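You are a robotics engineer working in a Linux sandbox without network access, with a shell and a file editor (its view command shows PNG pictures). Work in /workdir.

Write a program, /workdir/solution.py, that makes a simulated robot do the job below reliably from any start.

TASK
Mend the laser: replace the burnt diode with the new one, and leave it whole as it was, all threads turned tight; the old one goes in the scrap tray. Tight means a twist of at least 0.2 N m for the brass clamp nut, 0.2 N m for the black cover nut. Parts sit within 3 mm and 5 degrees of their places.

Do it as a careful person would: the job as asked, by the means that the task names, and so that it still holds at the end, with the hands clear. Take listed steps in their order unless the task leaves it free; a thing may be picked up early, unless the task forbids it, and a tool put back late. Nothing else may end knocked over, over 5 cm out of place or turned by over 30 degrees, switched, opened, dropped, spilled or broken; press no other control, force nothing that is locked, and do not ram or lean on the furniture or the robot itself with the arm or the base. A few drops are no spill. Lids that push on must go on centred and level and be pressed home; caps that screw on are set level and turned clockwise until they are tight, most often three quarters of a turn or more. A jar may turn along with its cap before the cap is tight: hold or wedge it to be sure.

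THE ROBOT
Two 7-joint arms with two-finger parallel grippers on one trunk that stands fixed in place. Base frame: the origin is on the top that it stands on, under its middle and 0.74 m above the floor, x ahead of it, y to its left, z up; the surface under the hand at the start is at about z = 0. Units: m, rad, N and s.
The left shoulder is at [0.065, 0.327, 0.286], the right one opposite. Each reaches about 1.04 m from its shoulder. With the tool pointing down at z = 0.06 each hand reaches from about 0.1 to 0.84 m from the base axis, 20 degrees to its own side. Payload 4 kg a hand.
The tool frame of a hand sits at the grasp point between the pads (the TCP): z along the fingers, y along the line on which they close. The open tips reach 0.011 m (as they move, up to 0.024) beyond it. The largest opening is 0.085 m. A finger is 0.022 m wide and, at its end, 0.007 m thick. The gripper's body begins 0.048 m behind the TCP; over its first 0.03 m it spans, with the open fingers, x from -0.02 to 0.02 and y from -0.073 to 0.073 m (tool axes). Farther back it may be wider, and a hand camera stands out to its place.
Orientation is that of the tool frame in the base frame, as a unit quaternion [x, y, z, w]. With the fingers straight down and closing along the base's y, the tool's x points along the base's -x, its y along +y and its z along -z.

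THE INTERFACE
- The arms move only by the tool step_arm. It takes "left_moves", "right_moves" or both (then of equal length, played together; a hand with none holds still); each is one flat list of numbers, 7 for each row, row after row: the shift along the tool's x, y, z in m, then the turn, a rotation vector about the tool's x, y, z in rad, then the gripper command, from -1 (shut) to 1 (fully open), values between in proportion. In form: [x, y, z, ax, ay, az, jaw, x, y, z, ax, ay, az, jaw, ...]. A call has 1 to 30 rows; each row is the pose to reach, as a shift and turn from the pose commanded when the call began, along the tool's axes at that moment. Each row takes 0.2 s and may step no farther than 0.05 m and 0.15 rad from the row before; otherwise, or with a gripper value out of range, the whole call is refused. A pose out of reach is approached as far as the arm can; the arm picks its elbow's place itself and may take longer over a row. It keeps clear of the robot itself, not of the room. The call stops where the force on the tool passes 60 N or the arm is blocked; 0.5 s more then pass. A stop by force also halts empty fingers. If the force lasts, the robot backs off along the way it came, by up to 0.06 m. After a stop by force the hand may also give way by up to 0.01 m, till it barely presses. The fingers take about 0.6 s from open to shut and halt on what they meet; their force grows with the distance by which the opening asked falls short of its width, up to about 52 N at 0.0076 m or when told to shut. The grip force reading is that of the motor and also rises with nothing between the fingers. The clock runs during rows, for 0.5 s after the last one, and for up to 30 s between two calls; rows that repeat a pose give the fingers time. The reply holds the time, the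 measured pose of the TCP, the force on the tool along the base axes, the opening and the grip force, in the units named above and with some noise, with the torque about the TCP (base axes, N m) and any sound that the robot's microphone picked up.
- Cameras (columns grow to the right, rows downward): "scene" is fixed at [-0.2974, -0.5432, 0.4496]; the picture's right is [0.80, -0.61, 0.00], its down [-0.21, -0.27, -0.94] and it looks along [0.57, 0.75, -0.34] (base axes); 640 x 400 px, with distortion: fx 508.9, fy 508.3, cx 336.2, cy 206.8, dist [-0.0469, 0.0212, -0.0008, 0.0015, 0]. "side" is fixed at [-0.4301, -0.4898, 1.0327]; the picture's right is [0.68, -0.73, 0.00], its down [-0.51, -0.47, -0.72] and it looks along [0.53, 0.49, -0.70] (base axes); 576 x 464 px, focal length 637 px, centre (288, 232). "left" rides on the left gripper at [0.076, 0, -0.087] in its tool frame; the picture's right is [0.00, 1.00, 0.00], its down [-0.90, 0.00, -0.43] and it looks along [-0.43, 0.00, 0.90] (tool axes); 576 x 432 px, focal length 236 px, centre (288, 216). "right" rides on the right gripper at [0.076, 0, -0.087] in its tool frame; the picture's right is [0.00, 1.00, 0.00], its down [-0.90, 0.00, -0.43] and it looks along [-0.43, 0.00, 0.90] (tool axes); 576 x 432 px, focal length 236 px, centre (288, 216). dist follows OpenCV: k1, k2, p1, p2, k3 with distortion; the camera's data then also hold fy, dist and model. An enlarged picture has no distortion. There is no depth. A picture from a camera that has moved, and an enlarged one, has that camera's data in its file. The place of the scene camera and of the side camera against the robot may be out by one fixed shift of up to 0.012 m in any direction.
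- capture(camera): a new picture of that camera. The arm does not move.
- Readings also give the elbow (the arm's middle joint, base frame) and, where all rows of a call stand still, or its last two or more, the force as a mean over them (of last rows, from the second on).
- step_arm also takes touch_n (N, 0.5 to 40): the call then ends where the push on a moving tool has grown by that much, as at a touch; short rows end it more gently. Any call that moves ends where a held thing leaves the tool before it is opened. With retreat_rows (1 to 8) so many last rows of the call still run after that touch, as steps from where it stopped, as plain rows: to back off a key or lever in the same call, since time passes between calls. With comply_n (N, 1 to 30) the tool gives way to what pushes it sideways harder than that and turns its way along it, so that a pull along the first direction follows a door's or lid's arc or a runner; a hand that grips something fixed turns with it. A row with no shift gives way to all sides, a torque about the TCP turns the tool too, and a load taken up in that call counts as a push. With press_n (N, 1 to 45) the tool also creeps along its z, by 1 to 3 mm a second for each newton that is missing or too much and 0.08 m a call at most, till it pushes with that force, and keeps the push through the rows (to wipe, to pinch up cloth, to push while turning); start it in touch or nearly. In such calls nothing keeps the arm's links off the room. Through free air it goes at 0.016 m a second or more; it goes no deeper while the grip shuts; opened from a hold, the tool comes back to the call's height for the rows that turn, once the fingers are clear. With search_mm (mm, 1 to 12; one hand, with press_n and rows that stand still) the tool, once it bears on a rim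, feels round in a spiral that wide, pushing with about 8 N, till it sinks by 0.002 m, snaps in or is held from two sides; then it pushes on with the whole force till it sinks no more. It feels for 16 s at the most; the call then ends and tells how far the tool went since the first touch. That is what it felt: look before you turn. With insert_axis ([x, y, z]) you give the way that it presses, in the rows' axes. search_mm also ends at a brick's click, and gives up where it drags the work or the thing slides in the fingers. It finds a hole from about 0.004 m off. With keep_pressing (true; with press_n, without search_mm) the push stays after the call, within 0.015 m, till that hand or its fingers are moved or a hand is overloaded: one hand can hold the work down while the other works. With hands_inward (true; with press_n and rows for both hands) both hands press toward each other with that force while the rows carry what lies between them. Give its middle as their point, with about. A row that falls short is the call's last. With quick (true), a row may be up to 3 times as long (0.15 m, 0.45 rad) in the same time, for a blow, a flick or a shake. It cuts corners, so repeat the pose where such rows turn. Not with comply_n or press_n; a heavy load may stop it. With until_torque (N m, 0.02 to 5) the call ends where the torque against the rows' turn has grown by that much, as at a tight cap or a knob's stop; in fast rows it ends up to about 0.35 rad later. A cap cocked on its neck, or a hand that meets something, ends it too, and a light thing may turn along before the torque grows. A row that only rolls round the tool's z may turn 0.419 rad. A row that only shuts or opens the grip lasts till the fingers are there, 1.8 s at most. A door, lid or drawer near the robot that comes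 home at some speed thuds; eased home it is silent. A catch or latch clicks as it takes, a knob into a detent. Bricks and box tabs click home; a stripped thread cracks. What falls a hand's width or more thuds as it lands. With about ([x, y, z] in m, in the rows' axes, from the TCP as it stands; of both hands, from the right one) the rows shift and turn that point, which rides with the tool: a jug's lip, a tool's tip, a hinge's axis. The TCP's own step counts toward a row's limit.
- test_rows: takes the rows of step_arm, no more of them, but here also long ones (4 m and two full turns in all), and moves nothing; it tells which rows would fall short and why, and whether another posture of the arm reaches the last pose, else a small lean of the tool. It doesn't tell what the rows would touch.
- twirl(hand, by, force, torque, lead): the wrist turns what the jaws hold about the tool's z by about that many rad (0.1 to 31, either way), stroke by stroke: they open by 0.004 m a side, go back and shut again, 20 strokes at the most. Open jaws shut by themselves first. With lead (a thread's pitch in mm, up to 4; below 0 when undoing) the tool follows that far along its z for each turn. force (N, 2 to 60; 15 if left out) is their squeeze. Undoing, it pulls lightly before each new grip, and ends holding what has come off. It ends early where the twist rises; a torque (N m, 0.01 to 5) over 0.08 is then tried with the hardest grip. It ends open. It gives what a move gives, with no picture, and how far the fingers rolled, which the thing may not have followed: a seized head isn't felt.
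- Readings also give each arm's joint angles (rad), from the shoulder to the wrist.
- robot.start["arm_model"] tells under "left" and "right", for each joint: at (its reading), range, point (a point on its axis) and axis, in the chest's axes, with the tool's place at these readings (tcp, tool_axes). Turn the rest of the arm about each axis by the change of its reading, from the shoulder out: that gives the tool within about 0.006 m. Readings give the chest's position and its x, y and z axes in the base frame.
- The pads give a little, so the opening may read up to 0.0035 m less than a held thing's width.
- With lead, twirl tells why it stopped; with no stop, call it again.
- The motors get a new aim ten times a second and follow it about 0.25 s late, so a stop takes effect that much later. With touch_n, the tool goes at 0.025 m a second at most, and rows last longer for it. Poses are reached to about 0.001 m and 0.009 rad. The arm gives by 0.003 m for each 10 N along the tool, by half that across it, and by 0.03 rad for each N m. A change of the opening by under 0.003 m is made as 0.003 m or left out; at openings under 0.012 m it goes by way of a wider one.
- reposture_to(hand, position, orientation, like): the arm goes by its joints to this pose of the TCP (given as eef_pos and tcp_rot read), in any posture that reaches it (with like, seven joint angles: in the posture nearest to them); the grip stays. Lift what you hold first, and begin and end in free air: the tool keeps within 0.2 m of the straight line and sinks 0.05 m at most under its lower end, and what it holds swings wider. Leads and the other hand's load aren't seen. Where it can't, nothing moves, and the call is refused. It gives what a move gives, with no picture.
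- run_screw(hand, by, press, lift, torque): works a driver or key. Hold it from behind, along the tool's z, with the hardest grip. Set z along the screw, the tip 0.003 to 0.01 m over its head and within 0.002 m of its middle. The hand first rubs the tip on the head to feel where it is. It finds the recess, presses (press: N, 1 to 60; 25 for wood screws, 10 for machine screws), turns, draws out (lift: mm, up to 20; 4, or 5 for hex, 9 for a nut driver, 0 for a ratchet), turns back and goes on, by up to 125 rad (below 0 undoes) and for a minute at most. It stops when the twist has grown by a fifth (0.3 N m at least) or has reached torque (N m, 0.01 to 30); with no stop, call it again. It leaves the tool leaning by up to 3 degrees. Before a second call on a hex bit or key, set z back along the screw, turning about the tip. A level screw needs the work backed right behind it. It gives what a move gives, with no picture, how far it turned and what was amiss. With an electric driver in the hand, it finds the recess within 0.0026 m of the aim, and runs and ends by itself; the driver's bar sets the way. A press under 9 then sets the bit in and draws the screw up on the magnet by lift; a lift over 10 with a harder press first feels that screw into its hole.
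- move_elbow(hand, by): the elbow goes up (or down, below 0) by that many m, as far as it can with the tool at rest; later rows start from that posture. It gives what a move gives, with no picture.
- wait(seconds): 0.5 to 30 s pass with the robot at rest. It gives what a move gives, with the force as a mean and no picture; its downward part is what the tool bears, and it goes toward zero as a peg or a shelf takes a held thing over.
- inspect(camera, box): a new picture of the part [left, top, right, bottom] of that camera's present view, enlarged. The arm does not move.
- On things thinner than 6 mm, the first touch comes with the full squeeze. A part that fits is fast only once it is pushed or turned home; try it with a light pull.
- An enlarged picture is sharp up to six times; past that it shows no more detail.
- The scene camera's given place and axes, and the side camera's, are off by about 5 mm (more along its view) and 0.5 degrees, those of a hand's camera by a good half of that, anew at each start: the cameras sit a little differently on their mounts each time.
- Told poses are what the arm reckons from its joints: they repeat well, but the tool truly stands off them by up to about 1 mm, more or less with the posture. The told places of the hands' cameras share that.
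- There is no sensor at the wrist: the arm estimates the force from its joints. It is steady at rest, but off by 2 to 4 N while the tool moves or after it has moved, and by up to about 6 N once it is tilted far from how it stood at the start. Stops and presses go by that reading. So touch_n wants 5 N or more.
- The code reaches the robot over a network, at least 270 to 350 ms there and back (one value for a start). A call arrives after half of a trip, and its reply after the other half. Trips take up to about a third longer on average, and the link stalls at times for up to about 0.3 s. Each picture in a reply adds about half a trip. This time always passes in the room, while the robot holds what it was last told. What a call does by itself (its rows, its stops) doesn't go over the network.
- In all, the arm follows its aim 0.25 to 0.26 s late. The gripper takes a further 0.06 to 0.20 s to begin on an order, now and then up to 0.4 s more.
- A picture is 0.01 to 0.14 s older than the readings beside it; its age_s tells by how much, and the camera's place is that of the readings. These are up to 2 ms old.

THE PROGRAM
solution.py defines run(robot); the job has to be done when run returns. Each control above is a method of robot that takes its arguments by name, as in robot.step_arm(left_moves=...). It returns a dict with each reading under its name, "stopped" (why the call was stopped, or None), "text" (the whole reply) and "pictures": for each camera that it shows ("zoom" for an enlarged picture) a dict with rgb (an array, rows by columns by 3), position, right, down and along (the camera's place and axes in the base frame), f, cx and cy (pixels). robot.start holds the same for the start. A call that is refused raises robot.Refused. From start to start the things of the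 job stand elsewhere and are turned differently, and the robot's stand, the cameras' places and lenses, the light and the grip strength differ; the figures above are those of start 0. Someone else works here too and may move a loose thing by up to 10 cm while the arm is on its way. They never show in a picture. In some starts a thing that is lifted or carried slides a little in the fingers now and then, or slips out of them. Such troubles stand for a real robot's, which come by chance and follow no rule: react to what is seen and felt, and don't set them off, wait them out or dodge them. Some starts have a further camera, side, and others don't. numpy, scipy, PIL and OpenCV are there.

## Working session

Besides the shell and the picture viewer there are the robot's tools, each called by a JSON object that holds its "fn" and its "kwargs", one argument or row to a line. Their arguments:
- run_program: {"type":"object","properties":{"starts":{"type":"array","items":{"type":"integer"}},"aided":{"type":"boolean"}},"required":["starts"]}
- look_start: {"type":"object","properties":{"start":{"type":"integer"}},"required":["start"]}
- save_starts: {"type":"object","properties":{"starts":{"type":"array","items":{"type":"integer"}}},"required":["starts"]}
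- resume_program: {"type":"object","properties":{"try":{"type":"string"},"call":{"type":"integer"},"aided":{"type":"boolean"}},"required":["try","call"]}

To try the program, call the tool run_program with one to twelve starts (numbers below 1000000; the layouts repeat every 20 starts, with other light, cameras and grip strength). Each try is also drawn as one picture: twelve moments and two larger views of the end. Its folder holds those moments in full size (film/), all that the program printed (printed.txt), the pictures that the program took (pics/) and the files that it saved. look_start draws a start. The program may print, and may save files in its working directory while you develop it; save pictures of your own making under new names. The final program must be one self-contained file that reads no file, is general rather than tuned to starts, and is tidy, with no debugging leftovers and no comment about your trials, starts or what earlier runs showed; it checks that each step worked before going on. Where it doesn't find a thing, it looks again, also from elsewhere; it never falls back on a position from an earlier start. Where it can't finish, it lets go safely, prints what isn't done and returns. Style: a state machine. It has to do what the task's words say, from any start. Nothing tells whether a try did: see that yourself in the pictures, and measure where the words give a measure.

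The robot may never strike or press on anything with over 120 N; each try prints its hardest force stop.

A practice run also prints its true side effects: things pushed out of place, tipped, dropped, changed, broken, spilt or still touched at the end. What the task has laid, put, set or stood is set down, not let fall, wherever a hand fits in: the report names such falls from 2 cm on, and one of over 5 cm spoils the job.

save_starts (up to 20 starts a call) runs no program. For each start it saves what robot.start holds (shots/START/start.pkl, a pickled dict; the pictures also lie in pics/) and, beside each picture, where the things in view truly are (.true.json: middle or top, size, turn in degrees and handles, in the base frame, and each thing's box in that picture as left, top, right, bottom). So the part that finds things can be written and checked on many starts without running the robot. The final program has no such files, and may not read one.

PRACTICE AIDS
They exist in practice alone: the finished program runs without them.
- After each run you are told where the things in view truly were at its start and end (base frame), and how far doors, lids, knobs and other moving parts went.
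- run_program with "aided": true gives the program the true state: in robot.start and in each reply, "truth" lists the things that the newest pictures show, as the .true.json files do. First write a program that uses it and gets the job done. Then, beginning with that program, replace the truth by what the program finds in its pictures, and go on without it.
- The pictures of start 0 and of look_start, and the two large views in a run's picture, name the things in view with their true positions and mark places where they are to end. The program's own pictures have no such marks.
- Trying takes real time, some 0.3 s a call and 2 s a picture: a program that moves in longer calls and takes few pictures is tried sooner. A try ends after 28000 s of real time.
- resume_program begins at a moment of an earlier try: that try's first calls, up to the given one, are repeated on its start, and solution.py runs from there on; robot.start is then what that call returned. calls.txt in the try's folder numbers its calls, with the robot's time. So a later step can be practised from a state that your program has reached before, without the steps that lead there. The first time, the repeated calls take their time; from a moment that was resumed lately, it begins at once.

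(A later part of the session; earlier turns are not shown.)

```bash
cd /workdir && cat src/d_arm.py src/e_bench.py
```

```text
# --------------------------------------------------------------------- arm

OPEN = 0.085
SHOULDER = np.array([0.06, -0.33])
ROLL_LIMIT = 2.85               # of the last joint, with a margin
GIVE = 0.0018                   # the arm yields this much to a light push


class Trouble(Exception):
    """A step did not work; the part has to be looked for again."""


class Arm:
    """One arm, moved by poses in the base frame."""

    def __init__(self, robot, side):
        self.robot, self.side = robot, side
        self.jaw = 1.0
        self.mount = np.eye(4)
        self.read(robot.start)
        self.aim = self.tool

    def read(self, reply):
        self.tool = pose(reply[f"{self.side}_eef_pos"], Rotation.from_quat(reply[f"{self.side}_tcp_rot"]).as_rotvec())
        self.opening = reply[f"{self.side}_grip_width"]
        self.twist = reply[f"{self.side}_wrist_torque"][2]
        self.joints = reply[f"{self.side}_joint angles"]
        self.wrist = self.joints[6]
        self.stopped = reply.get("stopped")

    def rows(self, path):
        flat, last = [], np.zeros(3)
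        for target in path:
            step = inverse(self.aim) @ target
            turn = turn_of(step)
            other = turn * (1 - 2 * np.pi / max(np.linalg.norm(turn), 1e-9))
            last = min(turn, other, key=lambda vector: np.linalg.norm(vector - last))
            flat += [*step[:3, 3], *last, self.jaw]
        return {f"{self.side}_moves": [float(value) for value in flat]}

    def play(self, path, **options):
        """Run through these poses, a row each. False if the arm was stopped."""
        self.read(self.robot.step_arm(**self.rows(path), **options))
        self.aim = self.tool if self.stopped else path[-1]
        return not self.stopped

    def spins(self, targets):
        """For each leg, the turn about the vertical that keeps the last joint in its range."""
        wrist = self.wrist
        for start, end in zip([self.aim] + targets, targets):
            (x0, y0), (x1, y1) = start[:2, 3] - SHOULDER, end[:2, 3] - SHOULDER
            swing = wrap(np.arctan2(y1, x1) - np.arctan2(y0, x0))
            spin = wrap(yaw_of(end) - yaw_of(start))
            if abs(spin) > 0.3 and self.side == "right":
                spin = wrap(wrist + spin - swing) - wrist + swing
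            wrist += spin - swing
            yield start, end, spin

    def path(self, targets, stride, turn_stride):
        path = []
        for start, end, spin in self.spins(targets):
            turn = abs(spin) + gap(level(0, 0, 0, spin) @ start, end)[1]
            count = int(max(gap(start, end)[0] / stride, turn / turn_stride) + 0.999)
            path += [blend(start, end, (i + 1) / count, spin) for i in range(count)]
        return path or targets[-1:]

    def go(self, *targets, stride=0.03, **options):
        """Move straight from pose to pose through free air. False if it did not get there."""
        path = self.path(list(targets), stride, 0.12)
        for first in range(0, len(path), 24):
            if not self.play(path[first:first + 24], **options):
                return False
        if 0.003 < gap(self.aim, self.tool)[0] < 0.02:
            self.play([self.aim], **options)
        distance, angle = gap(self.aim, self.tool)
        self.aim = blend(self.aim, self.tool, 0.4 if distance < 0.0015 and angle < 0.012 else 1.0)
        return distance < 0.004 and angle < 0.03

    def must_go(self, *targets, **options):
        if not self.go(*targets, **options):
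            raise Trouble(self.stopped or "a pose was out of reach")

    def reposture(self, target, like):
        """Go to a pose with joint angles like these, or else as the arm stands."""
        try:
            self.read(self.robot.reposture_to(hand=self.side, position=target[:3, 3].tolist(), like=like,
                                              orientation=Rotation.from_matrix(target[:3, :3]).as_quat().tolist()))
            self.aim = self.tool
        except self.robot.Refused:
            self.go(target)

    def settle(self, target, point=(0, 0, 0.024), within=0.0004):
        """Go to a pose, until that point of the tool is over its place."""
        for _ in range(5):
            self.must_go(target)
            if np.linalg.norm((carry(self.tool, point) - carry(target, point))[:2]) < within:
                break

    def rows_in_reach(self, path):
        text = self.robot.test_rows(**self.rows(path))["text"]
        short = re.search(r"short\D*(\d+)", text)
        return int(short.group(1)) - 1 if short else len(path)

    def can_go(self, *targets):
        path = self.path(list(targets), 0.15, 0.6)
        return self.rows_in_reach(path) == len(path)

    def sink(self, target, beyond=0.003):
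        """Lower the tool step by step until it bears on something, to `beyond` under
        a pose at most, and ease the push. Gives its height over that pose."""
        while self.aim[2, 3] > target[2, 3] - beyond and self.tool[2, 3] - self.aim[2, 3] < GIVE:
            if not self.play([at_height(target, self.aim[2, 3] - 0.0015)]):
                raise Trouble(self.stopped)
        height = self.tool[2, 3]
        self.play([at_height(target, height - 0.0005)])
        return height - target[2, 3]

    def set_opening(self, opening):
        self.jaw = 2 * opening / OPEN - 1
        self.play([self.aim])

    def roll(self, angle, rise=0.0, rate=0.4, **options):
        """Turn the tool clockwise about its axis as seen from above. Gives the angle turned."""
        count = int(abs(angle) / rate) + 1
        start, before = self.aim, yaw_of(self.tool)
        wrist = self.wrist
        self.play([start @ pose((0, 0, -rise * share), (0, 0, angle * share))
                   for share in np.arange(1, count + 1) / count], **options)
        rough = wrist - self.wrist if self.stopped else angle
        return rough + wrap(before - yaw_of(self.tool) - rough)

    def roll_range(self, target):
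        """How far the tool can roll either way at a pose, and still rise from there."""
        limits = []
        for way in (-1, 1):
            angles = way * np.arange(0, ROLL_LIMIT + way * self.wrist, 0.22)[:29]
            count = self.rows_in_reach([target @ pose((0, 0, -0.035 * (row % 2)), (0, 0, angle))
                                        for row, angle in enumerate(angles)])
            limits.append(angles[-1] if count == len(angles) else angles[max(count - 2, 0)])
        return limits

    def steady_twist(self):
        """The twist about the vertical, as a mean of several readings at rest."""
        twists = []
        for _ in range(4):
            self.play([self.aim])
            twists.append(self.twist)
        return np.mean(twists)

    def look(self, point=None, radius=0.0):
        """A picture, enlarged to show `radius` around a point if one is given."""
        if point is not None:
            local = carry(inverse(self.tool @ CAMERA @ self.mount), point)
            half = max(FOCAL * radius / max(local[2], 0.02), 36) * PICTURE / PICTURE[1]
            if half[1] < PICTURE[1] / 2:
                middle = np.clip(FOCAL * local[:2] / local[2] + PICTURE / 2, half, PICTURE - half)
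                box = [int(round(value)) for value in (*(middle - half), *(middle + half))]
                picture = self.robot.inspect(camera=self.side, box=box)["pictures"]["zoom"]
                return View(picture, self.opening, self.mount)
        return View(self.robot.capture(camera=self.side)["pictures"][self.side], self.opening, self.mount)



# ------------------------------------------------------------------- bench
# A layer is a square map of the bench, with rows along y and columns along x.

CELL = 0.005
PLAN = grid(0.4, -0.1, 0.0, 0.55, CELL)
RELIEF_SIZE = 1101
LEVELS = (0.0, 0.025, 0.07, 0.095, 0.15, 0.22, 0.4)     # heights by which things on it are sorted


def cells_of(layer, points):
    cell = CELL * (len(PLAN) - 1) / (len(layer) - 1)
    return np.clip(np.round((points[..., :2] - PLAN[0, 0, :2]) / cell).astype(np.int32), 0, len(layer) - 1)


def value_at(layer, points):
    cells = cells_of(layer, points)
    return layer[cells[..., 1], cells[..., 0]]


def reshaped(mask, operation, rows, columns=None):
    """A mask after one of OpenCV's morphological operations, with a box of that many cells."""
    return cv2.morphologyEx(mask.astype(np.uint8), operation, np.ones((rows, columns or rows), np.uint8)) > 0


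def mask_of(points, margin):
    """The cells of the plan within a margin of what these points span."""
    rim = (cv2.convexHull(points[:, :2].astype(np.float32)) + circle(margin, 0, count=12)[:, :2]).reshape(-1, 2)
    mask = np.zeros(PLAN.shape[:2], np.uint8)
    return cv2.fillConvexPoly(mask, cv2.convexHull(cells_of(mask, rim)), 1) > 0


def crowding(mask, points):
    """For each cell of the plan, a cost for these points, set there, being on the mask or near it."""
    middle = len(PLAN) // 2
    reach = min(int(np.abs(points[:, :2]).max() / CELL) + 6, middle)
    window = slice(middle - reach, middle + reach + 1)
    stencil = sum(cost * mask_of(points + PLAN[middle, middle], margin) for margin, cost in ((0.01, 2.5), (0.024, 0.002)))
    return cv2.filter2D(mask.astype(np.float32), -1, stencil[window, window].astype(np.float32))


def too_near_or_far(wrist):
    """Whether the arm is sure not to get its wrist to these points."""
    reach = np.linalg.norm(wrist[..., :2] - SHOULDER, axis=-1)
    return (np.hypot(reach, wrist[..., 2] - 0.286) < 0.25) | (reach > 0.72)


class Bench:
    """Where the bench top is bare, as seen from above, and what rises behind it."""

    def __init__(self):
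        self.bare = np.zeros(PLAN.shape[:2], bool)
        self.taken = np.zeros(PLAN.shape[:2], bool)
        self.backdrop = np.zeros(PLAN.shape[:2])

    def add(self, view):
        """Note the bare cells in a picture. Gives those that it shows covered."""
        rgb, seen = view.plan(PLAN, CELL)
        bare = cv2.medianBlur(teal(rgb).astype(np.float32), 3) > 0.5
        self.bare |= seen & bare
        return reshaped(seen, cv2.MORPH_ERODE, 7) & ~bare

    def open_top(self):
        """The cells where a loose thing can lie: not on the leaflet, and not off the bench."""
        return reshaped(self.bare, cv2.MORPH_CLOSE, 33) & ((self.backdrop < 0.01) | self.bare)

    def raise_backdrop(self, start):
        """Work out the heights of the leaflet, which leans back beyond x = start, and of the wall."""
        top = reshaped(self.bare, cv2.MORPH_OPEN, 5)
        rows = top.any(axis=1)
        back = np.percentile(np.where(top, PLAN[..., 0], 0).max(axis=1)[rows], 90)
        leaflet = ~self.bare & (PLAN[..., 0] > start)
        leaflet |= reshaped(leaflet & (PLAN[..., 0] > start + 0.1), cv2.MORPH_CLOSE, 1, 21)
        leaflet = reshaped(reshaped(leaflet, cv2.MORPH_OPEN, 25), cv2.MORPH_DILATE, 3)
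        leaflet &= reshaped(np.broadcast_to(rows[:, None], top.shape), cv2.MORPH_ERODE, 7)
        slope = cv2.dilate(1.4 * CELL * (np.cumsum(leaflet, axis=1) - 1), np.ones((13, 1), np.uint8))
        self.backdrop = np.where(PLAN[..., 0] > back, 1.0, np.clip(slope, 0, 0.27) * leaflet)

    def brushes(self, points, poses):
        """The most of these points that are in the backdrop at any of the poses, and that are close to it."""
        swept = np.array([carry(frame, points) for frame in poses])
        return tuple((value_at(layer, swept) > swept[..., 2]).sum(axis=1).max()
                     for layer in (self.backdrop, cv2.dilate(self.backdrop, np.ones((7, 7), np.uint8))))

    def spot(self, part, hull, tools, others, avoid=()):
        """A level frame on the bare top with room for these points of a part and for the hand at
        each of these poses, or None. Frames much like those in `avoid` are left out."""
        heights = np.maximum(self.backdrop, LEVELS[1] * (self.taken | ~self.bare))
        for other in others:
            for block in other.blocks:
                block = carry(other.place, block)
                heights = np.maximum(heights, mask_of(block, 0.003) * (block[:, 2].max() if other.is_tall else LEVELS[1]))
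            spare = mask_of(other.place[None, :3, 3], other.spare * (1 if part.is_tall else 0.4))
            heights = np.maximum(heights, LEVELS[1] * spare)
        base = np.linalg.norm(PLAN[..., :2] - ((0.32, -0.6) if part.is_tall else (0.33, -0.12)), axis=2)
        base += 1000 * (PLAN[..., 0] < 0.15)
        hand = np.vstack([carry(tool, hand_points(part.width, part.opening)) for tool in tools])
        best, least = None, 5.0
        for yaw in np.arange(4) * 90 * DEG:
            turn = level(0, 0, 0, yaw)
            cost = base + 0.04 * abs(wrap(yaw_of(turn @ tools[0]) + 90 * DEG))
            for frame in avoid:
                cost += 1000 * mask_of(frame[None, :3, 3], 0.05) * (gap(frame, turn)[1] < 0.1)
            for floor, ceiling in zip(LEVELS, LEVELS[1:]):
                cost += crowding(heights > floor, carry(turn, np.vstack([hull, hand[hand[:, 2] < ceiling + 0.005]])))
            for tool in tools:
                wrist = PLAN + np.minimum(carry(turn @ tool, WRIST), (1, 1, 0.34))
                cost += 1000 * reshaped(too_near_or_far(wrist), cv2.MORPH_DILATE, 9)
            if cost.min() < least:
                best, least = level(*PLAN[np.unravel_index(cost.argmin(), cost.shape)], yaw), cost.min()
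        return best


class Relief:
    """How high things stand on the bench, by the millimetre."""

    def __init__(self, blocks, backdrop):
        self.blocks = blocks
        self.height = np.zeros((RELIEF_SIZE, RELIEF_SIZE), np.float32)
        for block in sorted(blocks, key=lambda block: block[:, 2].max()):
            cv2.fillConvexPoly(self.height, cv2.convexHull(cells_of(self.height, block)), float(block[:, 2].max()))
        self.raise_to(cv2.resize(backdrop.astype(np.float32), self.height.shape))

    def raise_to(self, layer):
        self.height = np.maximum(self.height, layer)
        self.widened = cv2.dilate(self.height, cv2.getStructuringElement(cv2.MORPH_ELLIPSE, (5, 5)))

    def add_clutter(self, part, view):
        """Add whatever else a picture shows on the bench next to a part."""
        view = copy.copy(view)
        view.clear = view.clear.copy()
        for block in self.blocks + [carry(part.place, part.middle + corners(*np.outer(part.half + 0.003, (-1, 1))))]:
            if block[:, 2].max() < view.eye[2] - 0.03:
                view.hide(block)
        view.clear = reshaped(view.clear, cv2.MORPH_ERODE, 9).astype(np.uint8)
        points = grid(*carry(part.place, part.middle)[:2], 0.007, 0.05, 0.001)
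        rgb, seen = view.plan(points, 0.001)
        taken = reshaped(seen & (cv2.medianBlur(teal(rgb).astype(np.float32), 5) < 0.3), cv2.MORPH_OPEN, 3)
        layer = np.zeros_like(self.height)
        layer[tuple(cells_of(layer, points[taken]).T[::-1])] = 0.02
        self.raise_to(layer)

    def clash(self, points):
        """A cost for these points being in things, or only just clear of them."""
        deep = np.count_nonzero(value_at(self.height, points) > points[:, 2])
        near = np.count_nonzero(value_at(self.widened, points) > points[:, 2] - 0.0008)
        return 3.5 * (deep > 0) + np.sqrt(deep) / 2 + np.sqrt(near) / 6

    def shows(self, part, frame, eye):
        """Whether most of a part at that pose is in sight from a point."""
        points = carry(frame, inside(part.face))
        points[:, 2] = points[:, 2].max()
        ways = (eye - points) / np.linalg.norm(eye - points, axis=1, keepdims=True)
        rays = points[:, None] + ways[:, None] * np.arange(0.008, 0.14, 0.003)[:, None]
        return (value_at(self.height, rays) < rays[..., 2]).all(axis=1).mean() > 0.8


# ------------------------------------------------------------------- grips

Grip = namedtuple("Grip", "tool held width opening")
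LEANS = np.arange(-35, 55.1, 0.5) * DEG     # at which the hand stays clear of the bench


def best_put(part, held, width, leans=LEANS):
    """The best way to set a held part down: its cost, and the tool's pose
    in a level frame that is on the bench under the part and headed like the tool."""
    up = np.column_stack([np.sin(leans), 0 * leans, -np.cos(leans)])
    sole = (carry(held, part.hull) @ up.T).min(axis=0)
    tips = (corners((-0.011, 0.011), (0,), (tip_of(width),)) @ up.T).min(axis=0) - 0.0005
    cost = part.disorder(up @ held[:3, :3]) + np.maximum(sole - tips, 0) / 0.012 + np.abs(leans) / (200 * DEG)
    best = cost.argmin()
    tool = downward(0, 0, -min(sole[best], tips[best]), 0, leans[best])
    return cost[best], shifted(tool, *-carry(tool @ held, part.middle)[:2])


def odd_grips(part):
    """All the grips on a part's pinches, with a cost for each being unsure."""
    for place, pinch, width in part.pinches():
        frame = place @ pinch
        slope, yaw, point = np.arcsin(np.clip(frame[2, 1], -1, 1)), yaw_of(frame), frame[:3, 3]
        if abs(slope) > 0.8:
            continue
        squared = pose(point, -slope * np.array([np.cos(yaw), np.sin(yaw), 0])) @ pose(-point) @ place
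        base = (0.15 + 2 * abs(slope) + abs(wrap(yaw + 90 * DEG)) / 15
                + np.linalg.norm(pinch[:3, 3] - part.middle) / 0.04 + 0.3 * (width > 0.03))
        for lean, aside, (depth, shallow) in itertools.product(
                np.array([0, 12, -12, 25, -24, 36, -35, 46, 55]) * DEG, (0, -0.0045, 0.0045, -0.008, 0.008),
                ((0.0065, 0.0), (0.0035, 0.1), (0.001, 0.5))):
            tool = downward(*point, yaw, lean) @ pose((-aside, 0, depth - tip_of(width)))
            if not too_near_or_far(carry(tool, WRIST)):
                yield base + shallow + (aside / 0.013) ** 2 + abs(lean) / 3, tool, inverse(tool) @ squared, width


def grips_on(part, relief, to_mount, failed):
    """Ways to take a loose part, the best first: clear of other things, and such that
    it can be mounted or set down right. Those like a failed one come late."""
    def clash(grip):
        doubt = sum(gap(grip.tool, other)[0] < 0.006 and gap(grip.tool, other)[1] < 0.3 for other in failed)
        return relief.clash(carry(grip.tool, hand_points(grip.width, grip.opening))) + 1.5 * doubt

    usual = []
    if tilt_of(part.place) < 0.1:
        usual = [Grip(place @ grip, inverse(grip), part.width, part.opening) for place, grip in part.usual_grips()]
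    yield from (grip for grip in usual if clash(grip) == 0 and relief.shows(part, part.place, (grip.tool @ CAMERA)[:3, 3]))
    rated = [(clash(grip), grip) for grip in usual]
    for cost, tool, held, width in odd_grips(part):
        if not (to_mount and part.can_mount(held)):
            cost += 0.8 * to_mount + best_put(part, held, width)[0]
        for room, narrow in ((0.009, 0.0), (0.004, 0.4)):
            grip = Grip(tool, held, width, width + room)
            rated.append((cost + narrow + clash(grip), grip))
    offered = []
    for _, grip in sorted(rated, key=lambda pair: pair[0])[:1500]:
        if all(np.abs(grip.tool - other)[:3, :3].max() > 0.1 for other in offered):
            offered.append(grip.tool)
            yield grip
```

```bash
cd /workdir && sed -n 1,340p src/f_job.py
```

```text
# --------------------------------------------------------------------- job

State = Enum("State", "CLEAR CALIBRATE SURVEY NEXT FIND GRASP LOOSEN LIFT PARK SCRAP FIT TIGHTEN CHECK DONE")
Goal = Enum("Goal", {"OFF": "take off", "SCRAP": "scrap", "ON": "put on"})

STEPS = ([(Goal.OFF, key) for key in ("near_nut", "far_nut", "cover", "shield", "brass_nut", "bar")]
         + [(Goal.SCRAP, "burnt")]
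         + [(Goal.ON, key) for key in ("diode", "bar", "brass_nut", "shield", "cover", "far_nut", "near_nut")])
NEED_ROOM = [(Goal.OFF, "cover"), (Goal.OFF, "shield"), (Goal.ON, "diode"), (Goal.OFF, "bar"), (Goal.OFF, "brass_nut")]
LOOKOUTS = [downward(x, y, 0.36, yaw * DEG) for x, y, yaw in (
    (0.22, 0.1, -10), (0.44, -0.27, -30), (0.27, -0.1, -170), (0.34, 0.12, -170), (0.2, 0.14, -90),
    (0.33, 0.2, -20), (0.44, -0.2, -170), (0.4, -0.42, -100))]
HUB = np.array([0.36, -0.05])   # the middle of the arm's workspace
EASY_YAW = -100 * DEG           # of the hand, which leaves the wrist free to roll both ways
REST = downward(0.34, -0.03, 0.36, EASY_YAW)
REST_JOINTS = [0.8, 0.3, 0.0, 1.4, 0.0, 1.45, 0.6]      # with the elbow up
CLEARANCE = 0.135               # what is carried passes over the laser at this height
LEAD = 0.001 / (2 * np.pi)      # rise of a nut for each rad
THREAD = 38.0                   # turn of a nut from its seat to the end of its thread
TIGHT, TIGHT_ENOUGH = 0.35, 0.27    # N m: the twist aimed at, and the least that is accepted
TRIES = 16                      # for each step


class Job:
    def __init__(self, robot):
        self.robot = robot
        self.arm = Arm(robot, "right")
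        self.bench = Bench()
        self.parts = make_parts()
        self.laser = None
        self.todo = list(STEPS)
        self.goal = self.part = None
        self.sure = True        # whether the part is taken to lie as it was left
        self.views = []         # the pictures in which it was found
        self.failed = []        # tool poses at which it could not be taken
        self.blocked = []       # tool poses that the arm did not get to
        self.grip = None        # how it was taken
        self.held = None        # its pose in the tool frame, while it is in the hand
        self.tries = 0

    # ---- getting about

    def others(self, part):
        return [other for other in self.parts.values() if other is not part and other.place is not None]

    def relief(self, part):
        """What stands on the bench besides a part."""
        blocks = [carry(self.laser, block) for block in LASER_BLOCKS]
        blocks += [carry(other.place, block) for other in self.others(part) for block in other.blocks]
        return Relief(blocks, self.bench.backdrop)

    def routes(self, target):
        """Ways to above a target that clear the laser and the mast, the most direct first."""
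        below = [0.025]
        if self.held is not None:
            below += [tool[2, 3] - carry(tool @ self.held, self.part.hull)[:, 2].min() for tool in (self.arm.aim, target)]
        first, last = (at_height(tool, max(tool[2, 3], CLEARANCE + max(below))) for tool in (self.arm.aim, target))
        start, end = upright(first), upright(last)
        (x0, y0, z0), (x1, y1, z1) = start[:3, 3], end[:3, 3]
        if abs(y1 - y0) < 0.15 and (gap(start, end)[1] < 0.5 or min(x0, x1) > 0.14):
            yield [first, start, end, last]
        inner = 0.29 if min(y0, y1) < -0.15 else 0.22
        for lane, slack in ((max(min(x0, x1), inner), 0.05), (max(min(x0, x1) - 0.08, inner), 0.0), (inner, 0.0)):
            way = [shifted(tool, x=lane - x, z=rise) for tool, x, rise in ((start, x0, 0), (end, x1, max(z0 - z1, 0) * (z0 > 0.3)))
                   if not 0.14 < x < lane + slack]
            yield [first, start, *way, end, last]
        yield [first, *(at_height(tool, max(tool[2, 3], 0.3 + max(below))) for tool in (start, *way, end)), last]

    def route(self, target):
        """The way to above a target that keeps best off the leaflet and the wall; None if all touch them."""
        points = hand_points(0.05, 0.06)
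        if self.held is not None:
            points = np.vstack([points, carry(self.held, self.part.hull)])
        rated = [(self.bench.brushes(points, self.arm.path(way, 0.02, 0.15)), way) for way in self.routes(target)]
        (touches, _), way = min(rated, key=lambda pair: pair[0])
        return way if touches <= self.bench.brushes(points, [self.arm.aim])[0] else None

    def can_reach(self, target):
        if any(gap(target, other)[0] < 0.03 and gap(target, other)[1] < 0.5 for other in self.blocked):
            return False
        way = self.route(target)
        return way is not None and self.arm.can_go(*way, target)

    def travel(self, target):
        way = self.route(target)
        if way is None or not self.arm.go(*way):
            self.blocked.append(target)
            raise Trouble(self.arm.stopped or "the way is not free")
        self.check_grip()

    def unwind(self):
        """Bring the arm back to its usual posture if its shoulder has swung over."""
        arm = self.arm
        if abs(arm.joints[0]) > 2.2 or arm.joints[1] < -0.2 or arm.joints[2] > 1.2:
            arm.go(at_height(arm.aim, REST[2, 3]))
            arm.go(downward(*REST[:3, 3], yaw_of(arm.aim)))
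            arm.reposture(REST, REST_JOINTS)
            self.blocked = []

    def check_grip(self):
        if self.held is not None and abs(self.arm.opening - self.grip.width) > 0.003:
            raise Trouble(f"the {self.part.name} is not in the fingers")

    # ---- seeing

    def look_at(self, part, frame, margin):
        return self.arm.look(carry(frame, part.face.mean(axis=0) if part.is_tall else part.middle), part.radius + margin)

    def note(self, part, frame):
        """Keep a pose as a part's place; of those that look alike, the nearest to its last one."""
        if part.period == np.pi and part.place is not None and abs(wrap(yaw_of(part.place) - yaw_of(frame))) > np.pi / 2:
            frame = frame @ HALF_TURN
        part.place = frame

    def see(self, part, guess, radius, span):
        """Look for a part that lies much like a guess, from where the hand is."""
        view = self.look_at(part, guess, radius + 0.008)
        frame = recognise(part, view, guess, radius, span)
        if frame is not None:
            self.note(part, frame)
            self.views.append(view)
        return frame is not None

    def vantage(self, part, frame, yaws):
        """A tool pose in reach, at one of these yaws, from which a part shows at that pose; or None."""
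        relief = self.relief(part)
        point = carry(frame, part.middle)[:2]
        height = max(carry(frame, part.hull)[:, 2].max() + 0.075, CLEARANCE + 0.025)
        inward = (HUB - point) / max(np.linalg.norm(HUB - point), 0.06)
        for back, yaw in itertools.product((0.0, 0.06, 0.12), yaws):
            spot = downward(*point + back * inward, height + min(back, 0.06), yaw)
            if relief.shows(part, frame, (spot @ CAMERA)[:3, 3]) and self.can_reach(spot):
                return spot
        return None

    def supports(self, part):
        """The heights at which a part may lie, each with the cells where it can."""
        if self.laser is None:
            return [(BASE, np.ones(PLAN.shape[:2], bool))]
        heights = [0.0, BASE]
        if len(part.attitudes) > 1:
            heights += [DECK, part.seat[2] + part.foot]
            heights += [carry(other.place, other.face)[:, 2].min() for other in self.others(part) if other.is_tall]
        top = value_at(self.relief(part).height, PLAN)
        allowed = self.bench.open_top() | mask_of(carry(self.laser, LASER_BLOCKS[0]), 0.015)
        return [(height, allowed & reshaped(np.abs(top - height) < 0.009, cv2.MORPH_DILATE, 5)) for height in heights]

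    def guesses(self, part, view, attitudes, centre=None, radius=0.33, wanted=True):
        """The likeliest poses of a part in a wide picture, on the cells that are wanted."""
        centre = view.eye[:2] if centre is None else centre
        cell = np.clip(part.radius / 12, 0.0015, 0.003)
        turns = [turn for attitude in attitudes for turn in part.turned(pose(turn=attitude), headings(part, cell))]
        found = [guess for height, allowed in self.supports(part) if allowed.any() for guess in
                 search(part, view, np.array([*centre, height + part.half[2]]), radius, turns, cell, 4, allowed & wanted)]
        return [frame for score, frame in sorted(found, key=lambda guess: -guess[0])[:5] if score > 0.5]

    def spot_standing(self, part, view):
        """Look for a part that stands level in a wide picture."""
        return any(self.see(part, guess, 0.012, 0.35) for guess in self.guesses(part, view, part.attitudes[:1]))

    def is_it(self, part, view, frame):
        """Tells apart things of one shape."""
        if isinstance(part, Diode):
            return is_burnt(part, view, frame) == (part is self.parts["burnt"])
        return all(gap(other.place, frame)[0] > 0.015 for other in self.others(part) if other.name == part.name)

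    def examine(self, part, frame):
        """Look at a sighting from two sides, and note how the part lies if it is there."""
        yaws = yaw_of(self.arm.tool) + np.array([0, 45, -45, 90, -90, 135, -135, 180]) * DEG
        self.views = []
        for _ in range(2):
            spot = self.vantage(part, frame, yaws)
            if spot is not None:
                self.travel(spot)
                self.views.append(self.look_at(part, frame, 0.022))
                yaws = yaw_of(spot) + np.array([90, -90, 135, -135, 180, 45, -45]) * DEG
        floor = value_at(self.relief(part).height, carry(frame, part.hull)).min()
        frame = locate(part, self.views, carry(frame, part.middle), 0.015, floor)
        if frame is None or not any(self.is_it(part, view, frame) for view in self.views):
            return False
        self.note(part, frame)
        return True

    def lookouts(self, part):
        """Tool poses to look for a part from, each with the point to enlarge, if any."""
        if part.place is None:
            return [(spot, None) for spot in LOOKOUTS]
        x, y = part.place[:2, 3]
        near = [(downward(x, y, 0.23 + 2 * part.half[2], yaw * DEG), (x, y, 0)) for yaw in (-100, -10, -190, 80)]
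        for side_x, side_y, yaw in ((-1, -1, 45), (1, -1, 150), (-1, 1, -60), (1, 1, -135)):
            corner = carry(self.laser, (0.05 * side_x, 0.09 * side_y, 0))
            near.append((downward(*corner[:2], 0.27, yaw * DEG), corner))
        near.sort(key=lambda lookout: np.hypot(lookout[1][0] - x, lookout[1][1] - y))
        wide = [(spot, None) for spot in sorted(LOOKOUTS, key=lambda spot: gap(spot, part.place)[0])]
        return near[:6] + wide[:3] + near[6:] + wide[3:]

    def hunt(self, part):
        """Look for a part, which may lie any way, around its last place and then all over the bench."""
        misses = np.zeros(PLAN.shape[:2], int)
        for spot, point in self.lookouts(part):
            if not self.can_reach(spot):
                continue
            self.travel(spot)
            view = self.arm.look(point, 0.15)
            self.bench.add(view)
            area = (None, 0.33) if point is None else (point[:2], 0.19)
            guesses = self.guesses(part, view, part.attitudes[:2], *area, misses < 2)
            for guess, close in [(guess, self.look_at(part, guess, 0.02)) for guess in guesses]:
                frame = locate(part, [close], carry(guess, part.middle), 0.012)
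                if frame is None or value_at(misses, carry(frame, part.middle)) > 1 or not self.is_it(part, close, frame):
                    continue
                if self.examine(part, frame):
                    return
                misses += mask_of(carry(frame, [part.middle]), 0.012)
        self.tries += 2
        raise Trouble(f"the {part.name} is nowhere to be seen")

    def standing(self):
        """The part's pose by its pictures; level on what is under it if it is nearly so.
        One picture alone tells little of how far away it is."""
        part, frame, view = self.part, self.part.place, self.views[-1]
        most_tilt, most_rise = (0.07, 0.0035) if len(self.views) > 1 else (0.14, 0.012)
        floor = value_at(self.relief(part).height, carry(frame, part.middle))
        heights = [part.seat[2]] if gap(frame, part.home)[0] < 0.015 else [-part.foot, floor - part.foot]
        for _ in range(2):
            height = min(heights, key=lambda z: abs(z - frame[2, 3]))
            if tilt_of(frame) < most_tilt and abs(height - frame[2, 3]) < most_rise:
                sight = carry(frame, part.face.mean(axis=0)) - view.eye
                flat = level(*frame[:3, 3] + sight * (height - frame[2, 3]) / sight[2], yaw_of(frame))
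                frame, share, _ = align(part.edges, [view], flat, slack_of(part, 0.003, 0, 0, 0.05))
                return frame if share > 0.5 else flat
            frame, _, _ = align(part.edges, self.views, frame, slack_of(part, 0.004, 0.004, 0.1, 0.1))
        return shifted(frame, z=max(-carry(frame, part.hull)[:, 2].min(), 0))

    def measure_held(self):
        """See how the part lies in the hand. False if it does not show there."""
        self.check_grip()
        view = self.look_at(self.part, self.arm.tool @ self.held, 0.008)
        held = pose_in_hand(self.part, view, self.held)
        if held is not None:
            self.held = held
        return held is not None

    # ---- holding

    def close(self, grip, held):
        self.arm.set_opening(0.0)
        self.grip, self.held = grip, held
        self.check_grip()

    def release(self):
        self.part.place = self.arm.tool @ self.held
        self.arm.set_opening(max(self.grip.opening, self.grip.width + 0.007))
        self.held = None

    def leave(self):
        """Let go of the part and back off."""
        self.release()
        self.arm.must_go(shifted(self.arm.aim, z=0.035), stride=0.01)

    def put(self, about=0.0, span=np.pi):
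        """The tool's pose for setting the held part down at the origin, with a lean
        within `span` of an angle, and whether the part then lies right."""
        _, tool = best_put(self.part, self.held, self.grip.width, LEANS[np.abs(LEANS - about) < span])
        return tool, self.part.disorder((tool @ self.held)[2, :3]) < 0.3

    def set_down(self, frame, tool):
        """Set the held part down on a frame under the hand. False if something is in the way."""
        arm = self.arm
        hover = 0.015 + 0.3 * self.part.radius
        arrived = arm.go(shifted(frame @ tool, z=hover), stride=0.015)
        seen = self.measure_held()
        tool, right = self.put(lean_of(tool), 16 * DEG)
        target = frame @ tool
        if not (arrived and arm.go(shifted(target, z=hover))):
            return False
        arm.go(shifted(target, z=0.004), stride=0.004, touch_n=10)
        self.check_grip()
        if arm.sink(target, 0.007) > 0.006:
            return False
        self.check_grip()
        self.sure = seen and right and abs(lean_of(tool)) < 0.65
        self.leave()
        return True

    # ---- nuts

    def regrip_nut(self, point, angle):
        """Let go of the nut at the height of a point, roll by an angle and take it again there."""
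        arm, part = self.arm, self.part
        arm.play([at_height(arm.aim, point[2] + inverse(self.held)[2, 3])])
        self.release()
        arm.roll(angle)
        tool = level(*point, yaw_of(arm.aim)) @ part.grip
        arm.settle(tool, within=0.0006)
        return Grip(tool, inverse(part.grip), part.width, part.opening)

    def comes_off(self):
        """Pull lightly on the nut; whether it follows."""
        arm = self.arm
        start, height = arm.aim, arm.tool[2, 3]
        arm.play([at_height(start, height + 0.0035)] * 2)
        self.check_grip()
        return arm.tool[2, 3] > height + 0.0023

    def turn_tight(self, grip):
        """Take the nut and turn it on in small steps, to the mark or else to the most that the
        fingers give before they slip round it. Gives the twist that goes when they let go."""
        arm = self.arm
        unloaded = arm.steady_twist()
        self.close(grip, grip.held)
        twists = [unloaded] * 2
        for step in range(36):
            arm.roll(0.04)
            twists.append(arm.twist)
            loads = np.convolve(twists, np.ones(3) / 3, "valid") - unloaded
            if loads[-1] > (TIGHT if step < 17 else max(loads.max() - 0.04, TIGHT_ENOUGH)):
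                break
        self.check_grip()
        self.release()
        return np.mean(twists[-3:]) - arm.steady_twist()

    # ---- states

    def clear(self):
        """Put the left arm out of the way."""
        left = Arm(self.robot, "left")
        left.go(at_height(left.aim, 0.4), downward(0.26, 0.62, 0.4))
        for spot, heading in ((downward(0.26, 0.62, 0.4), 1.0), (downward(-0.11, 0.7, 0.38, 60 * DEG), 2.0)):
            left.reposture(spot, [-heading, 0.2, 0.0, 1.4, 0.0, 1.54, 1.0])
        self.arm.must_go(at_height(self.arm.aim, 0.36))
        return State.CALIBRATE

    def calibrate(self):
        """Find the laser, and with it the error in the mounting of the hand camera."""
        cover = self.parts["cover"]
        for spot in LOOKOUTS:
            if self.arm.go(*self.route(spot)) and self.spot_standing(cover, self.arm.look()):
```

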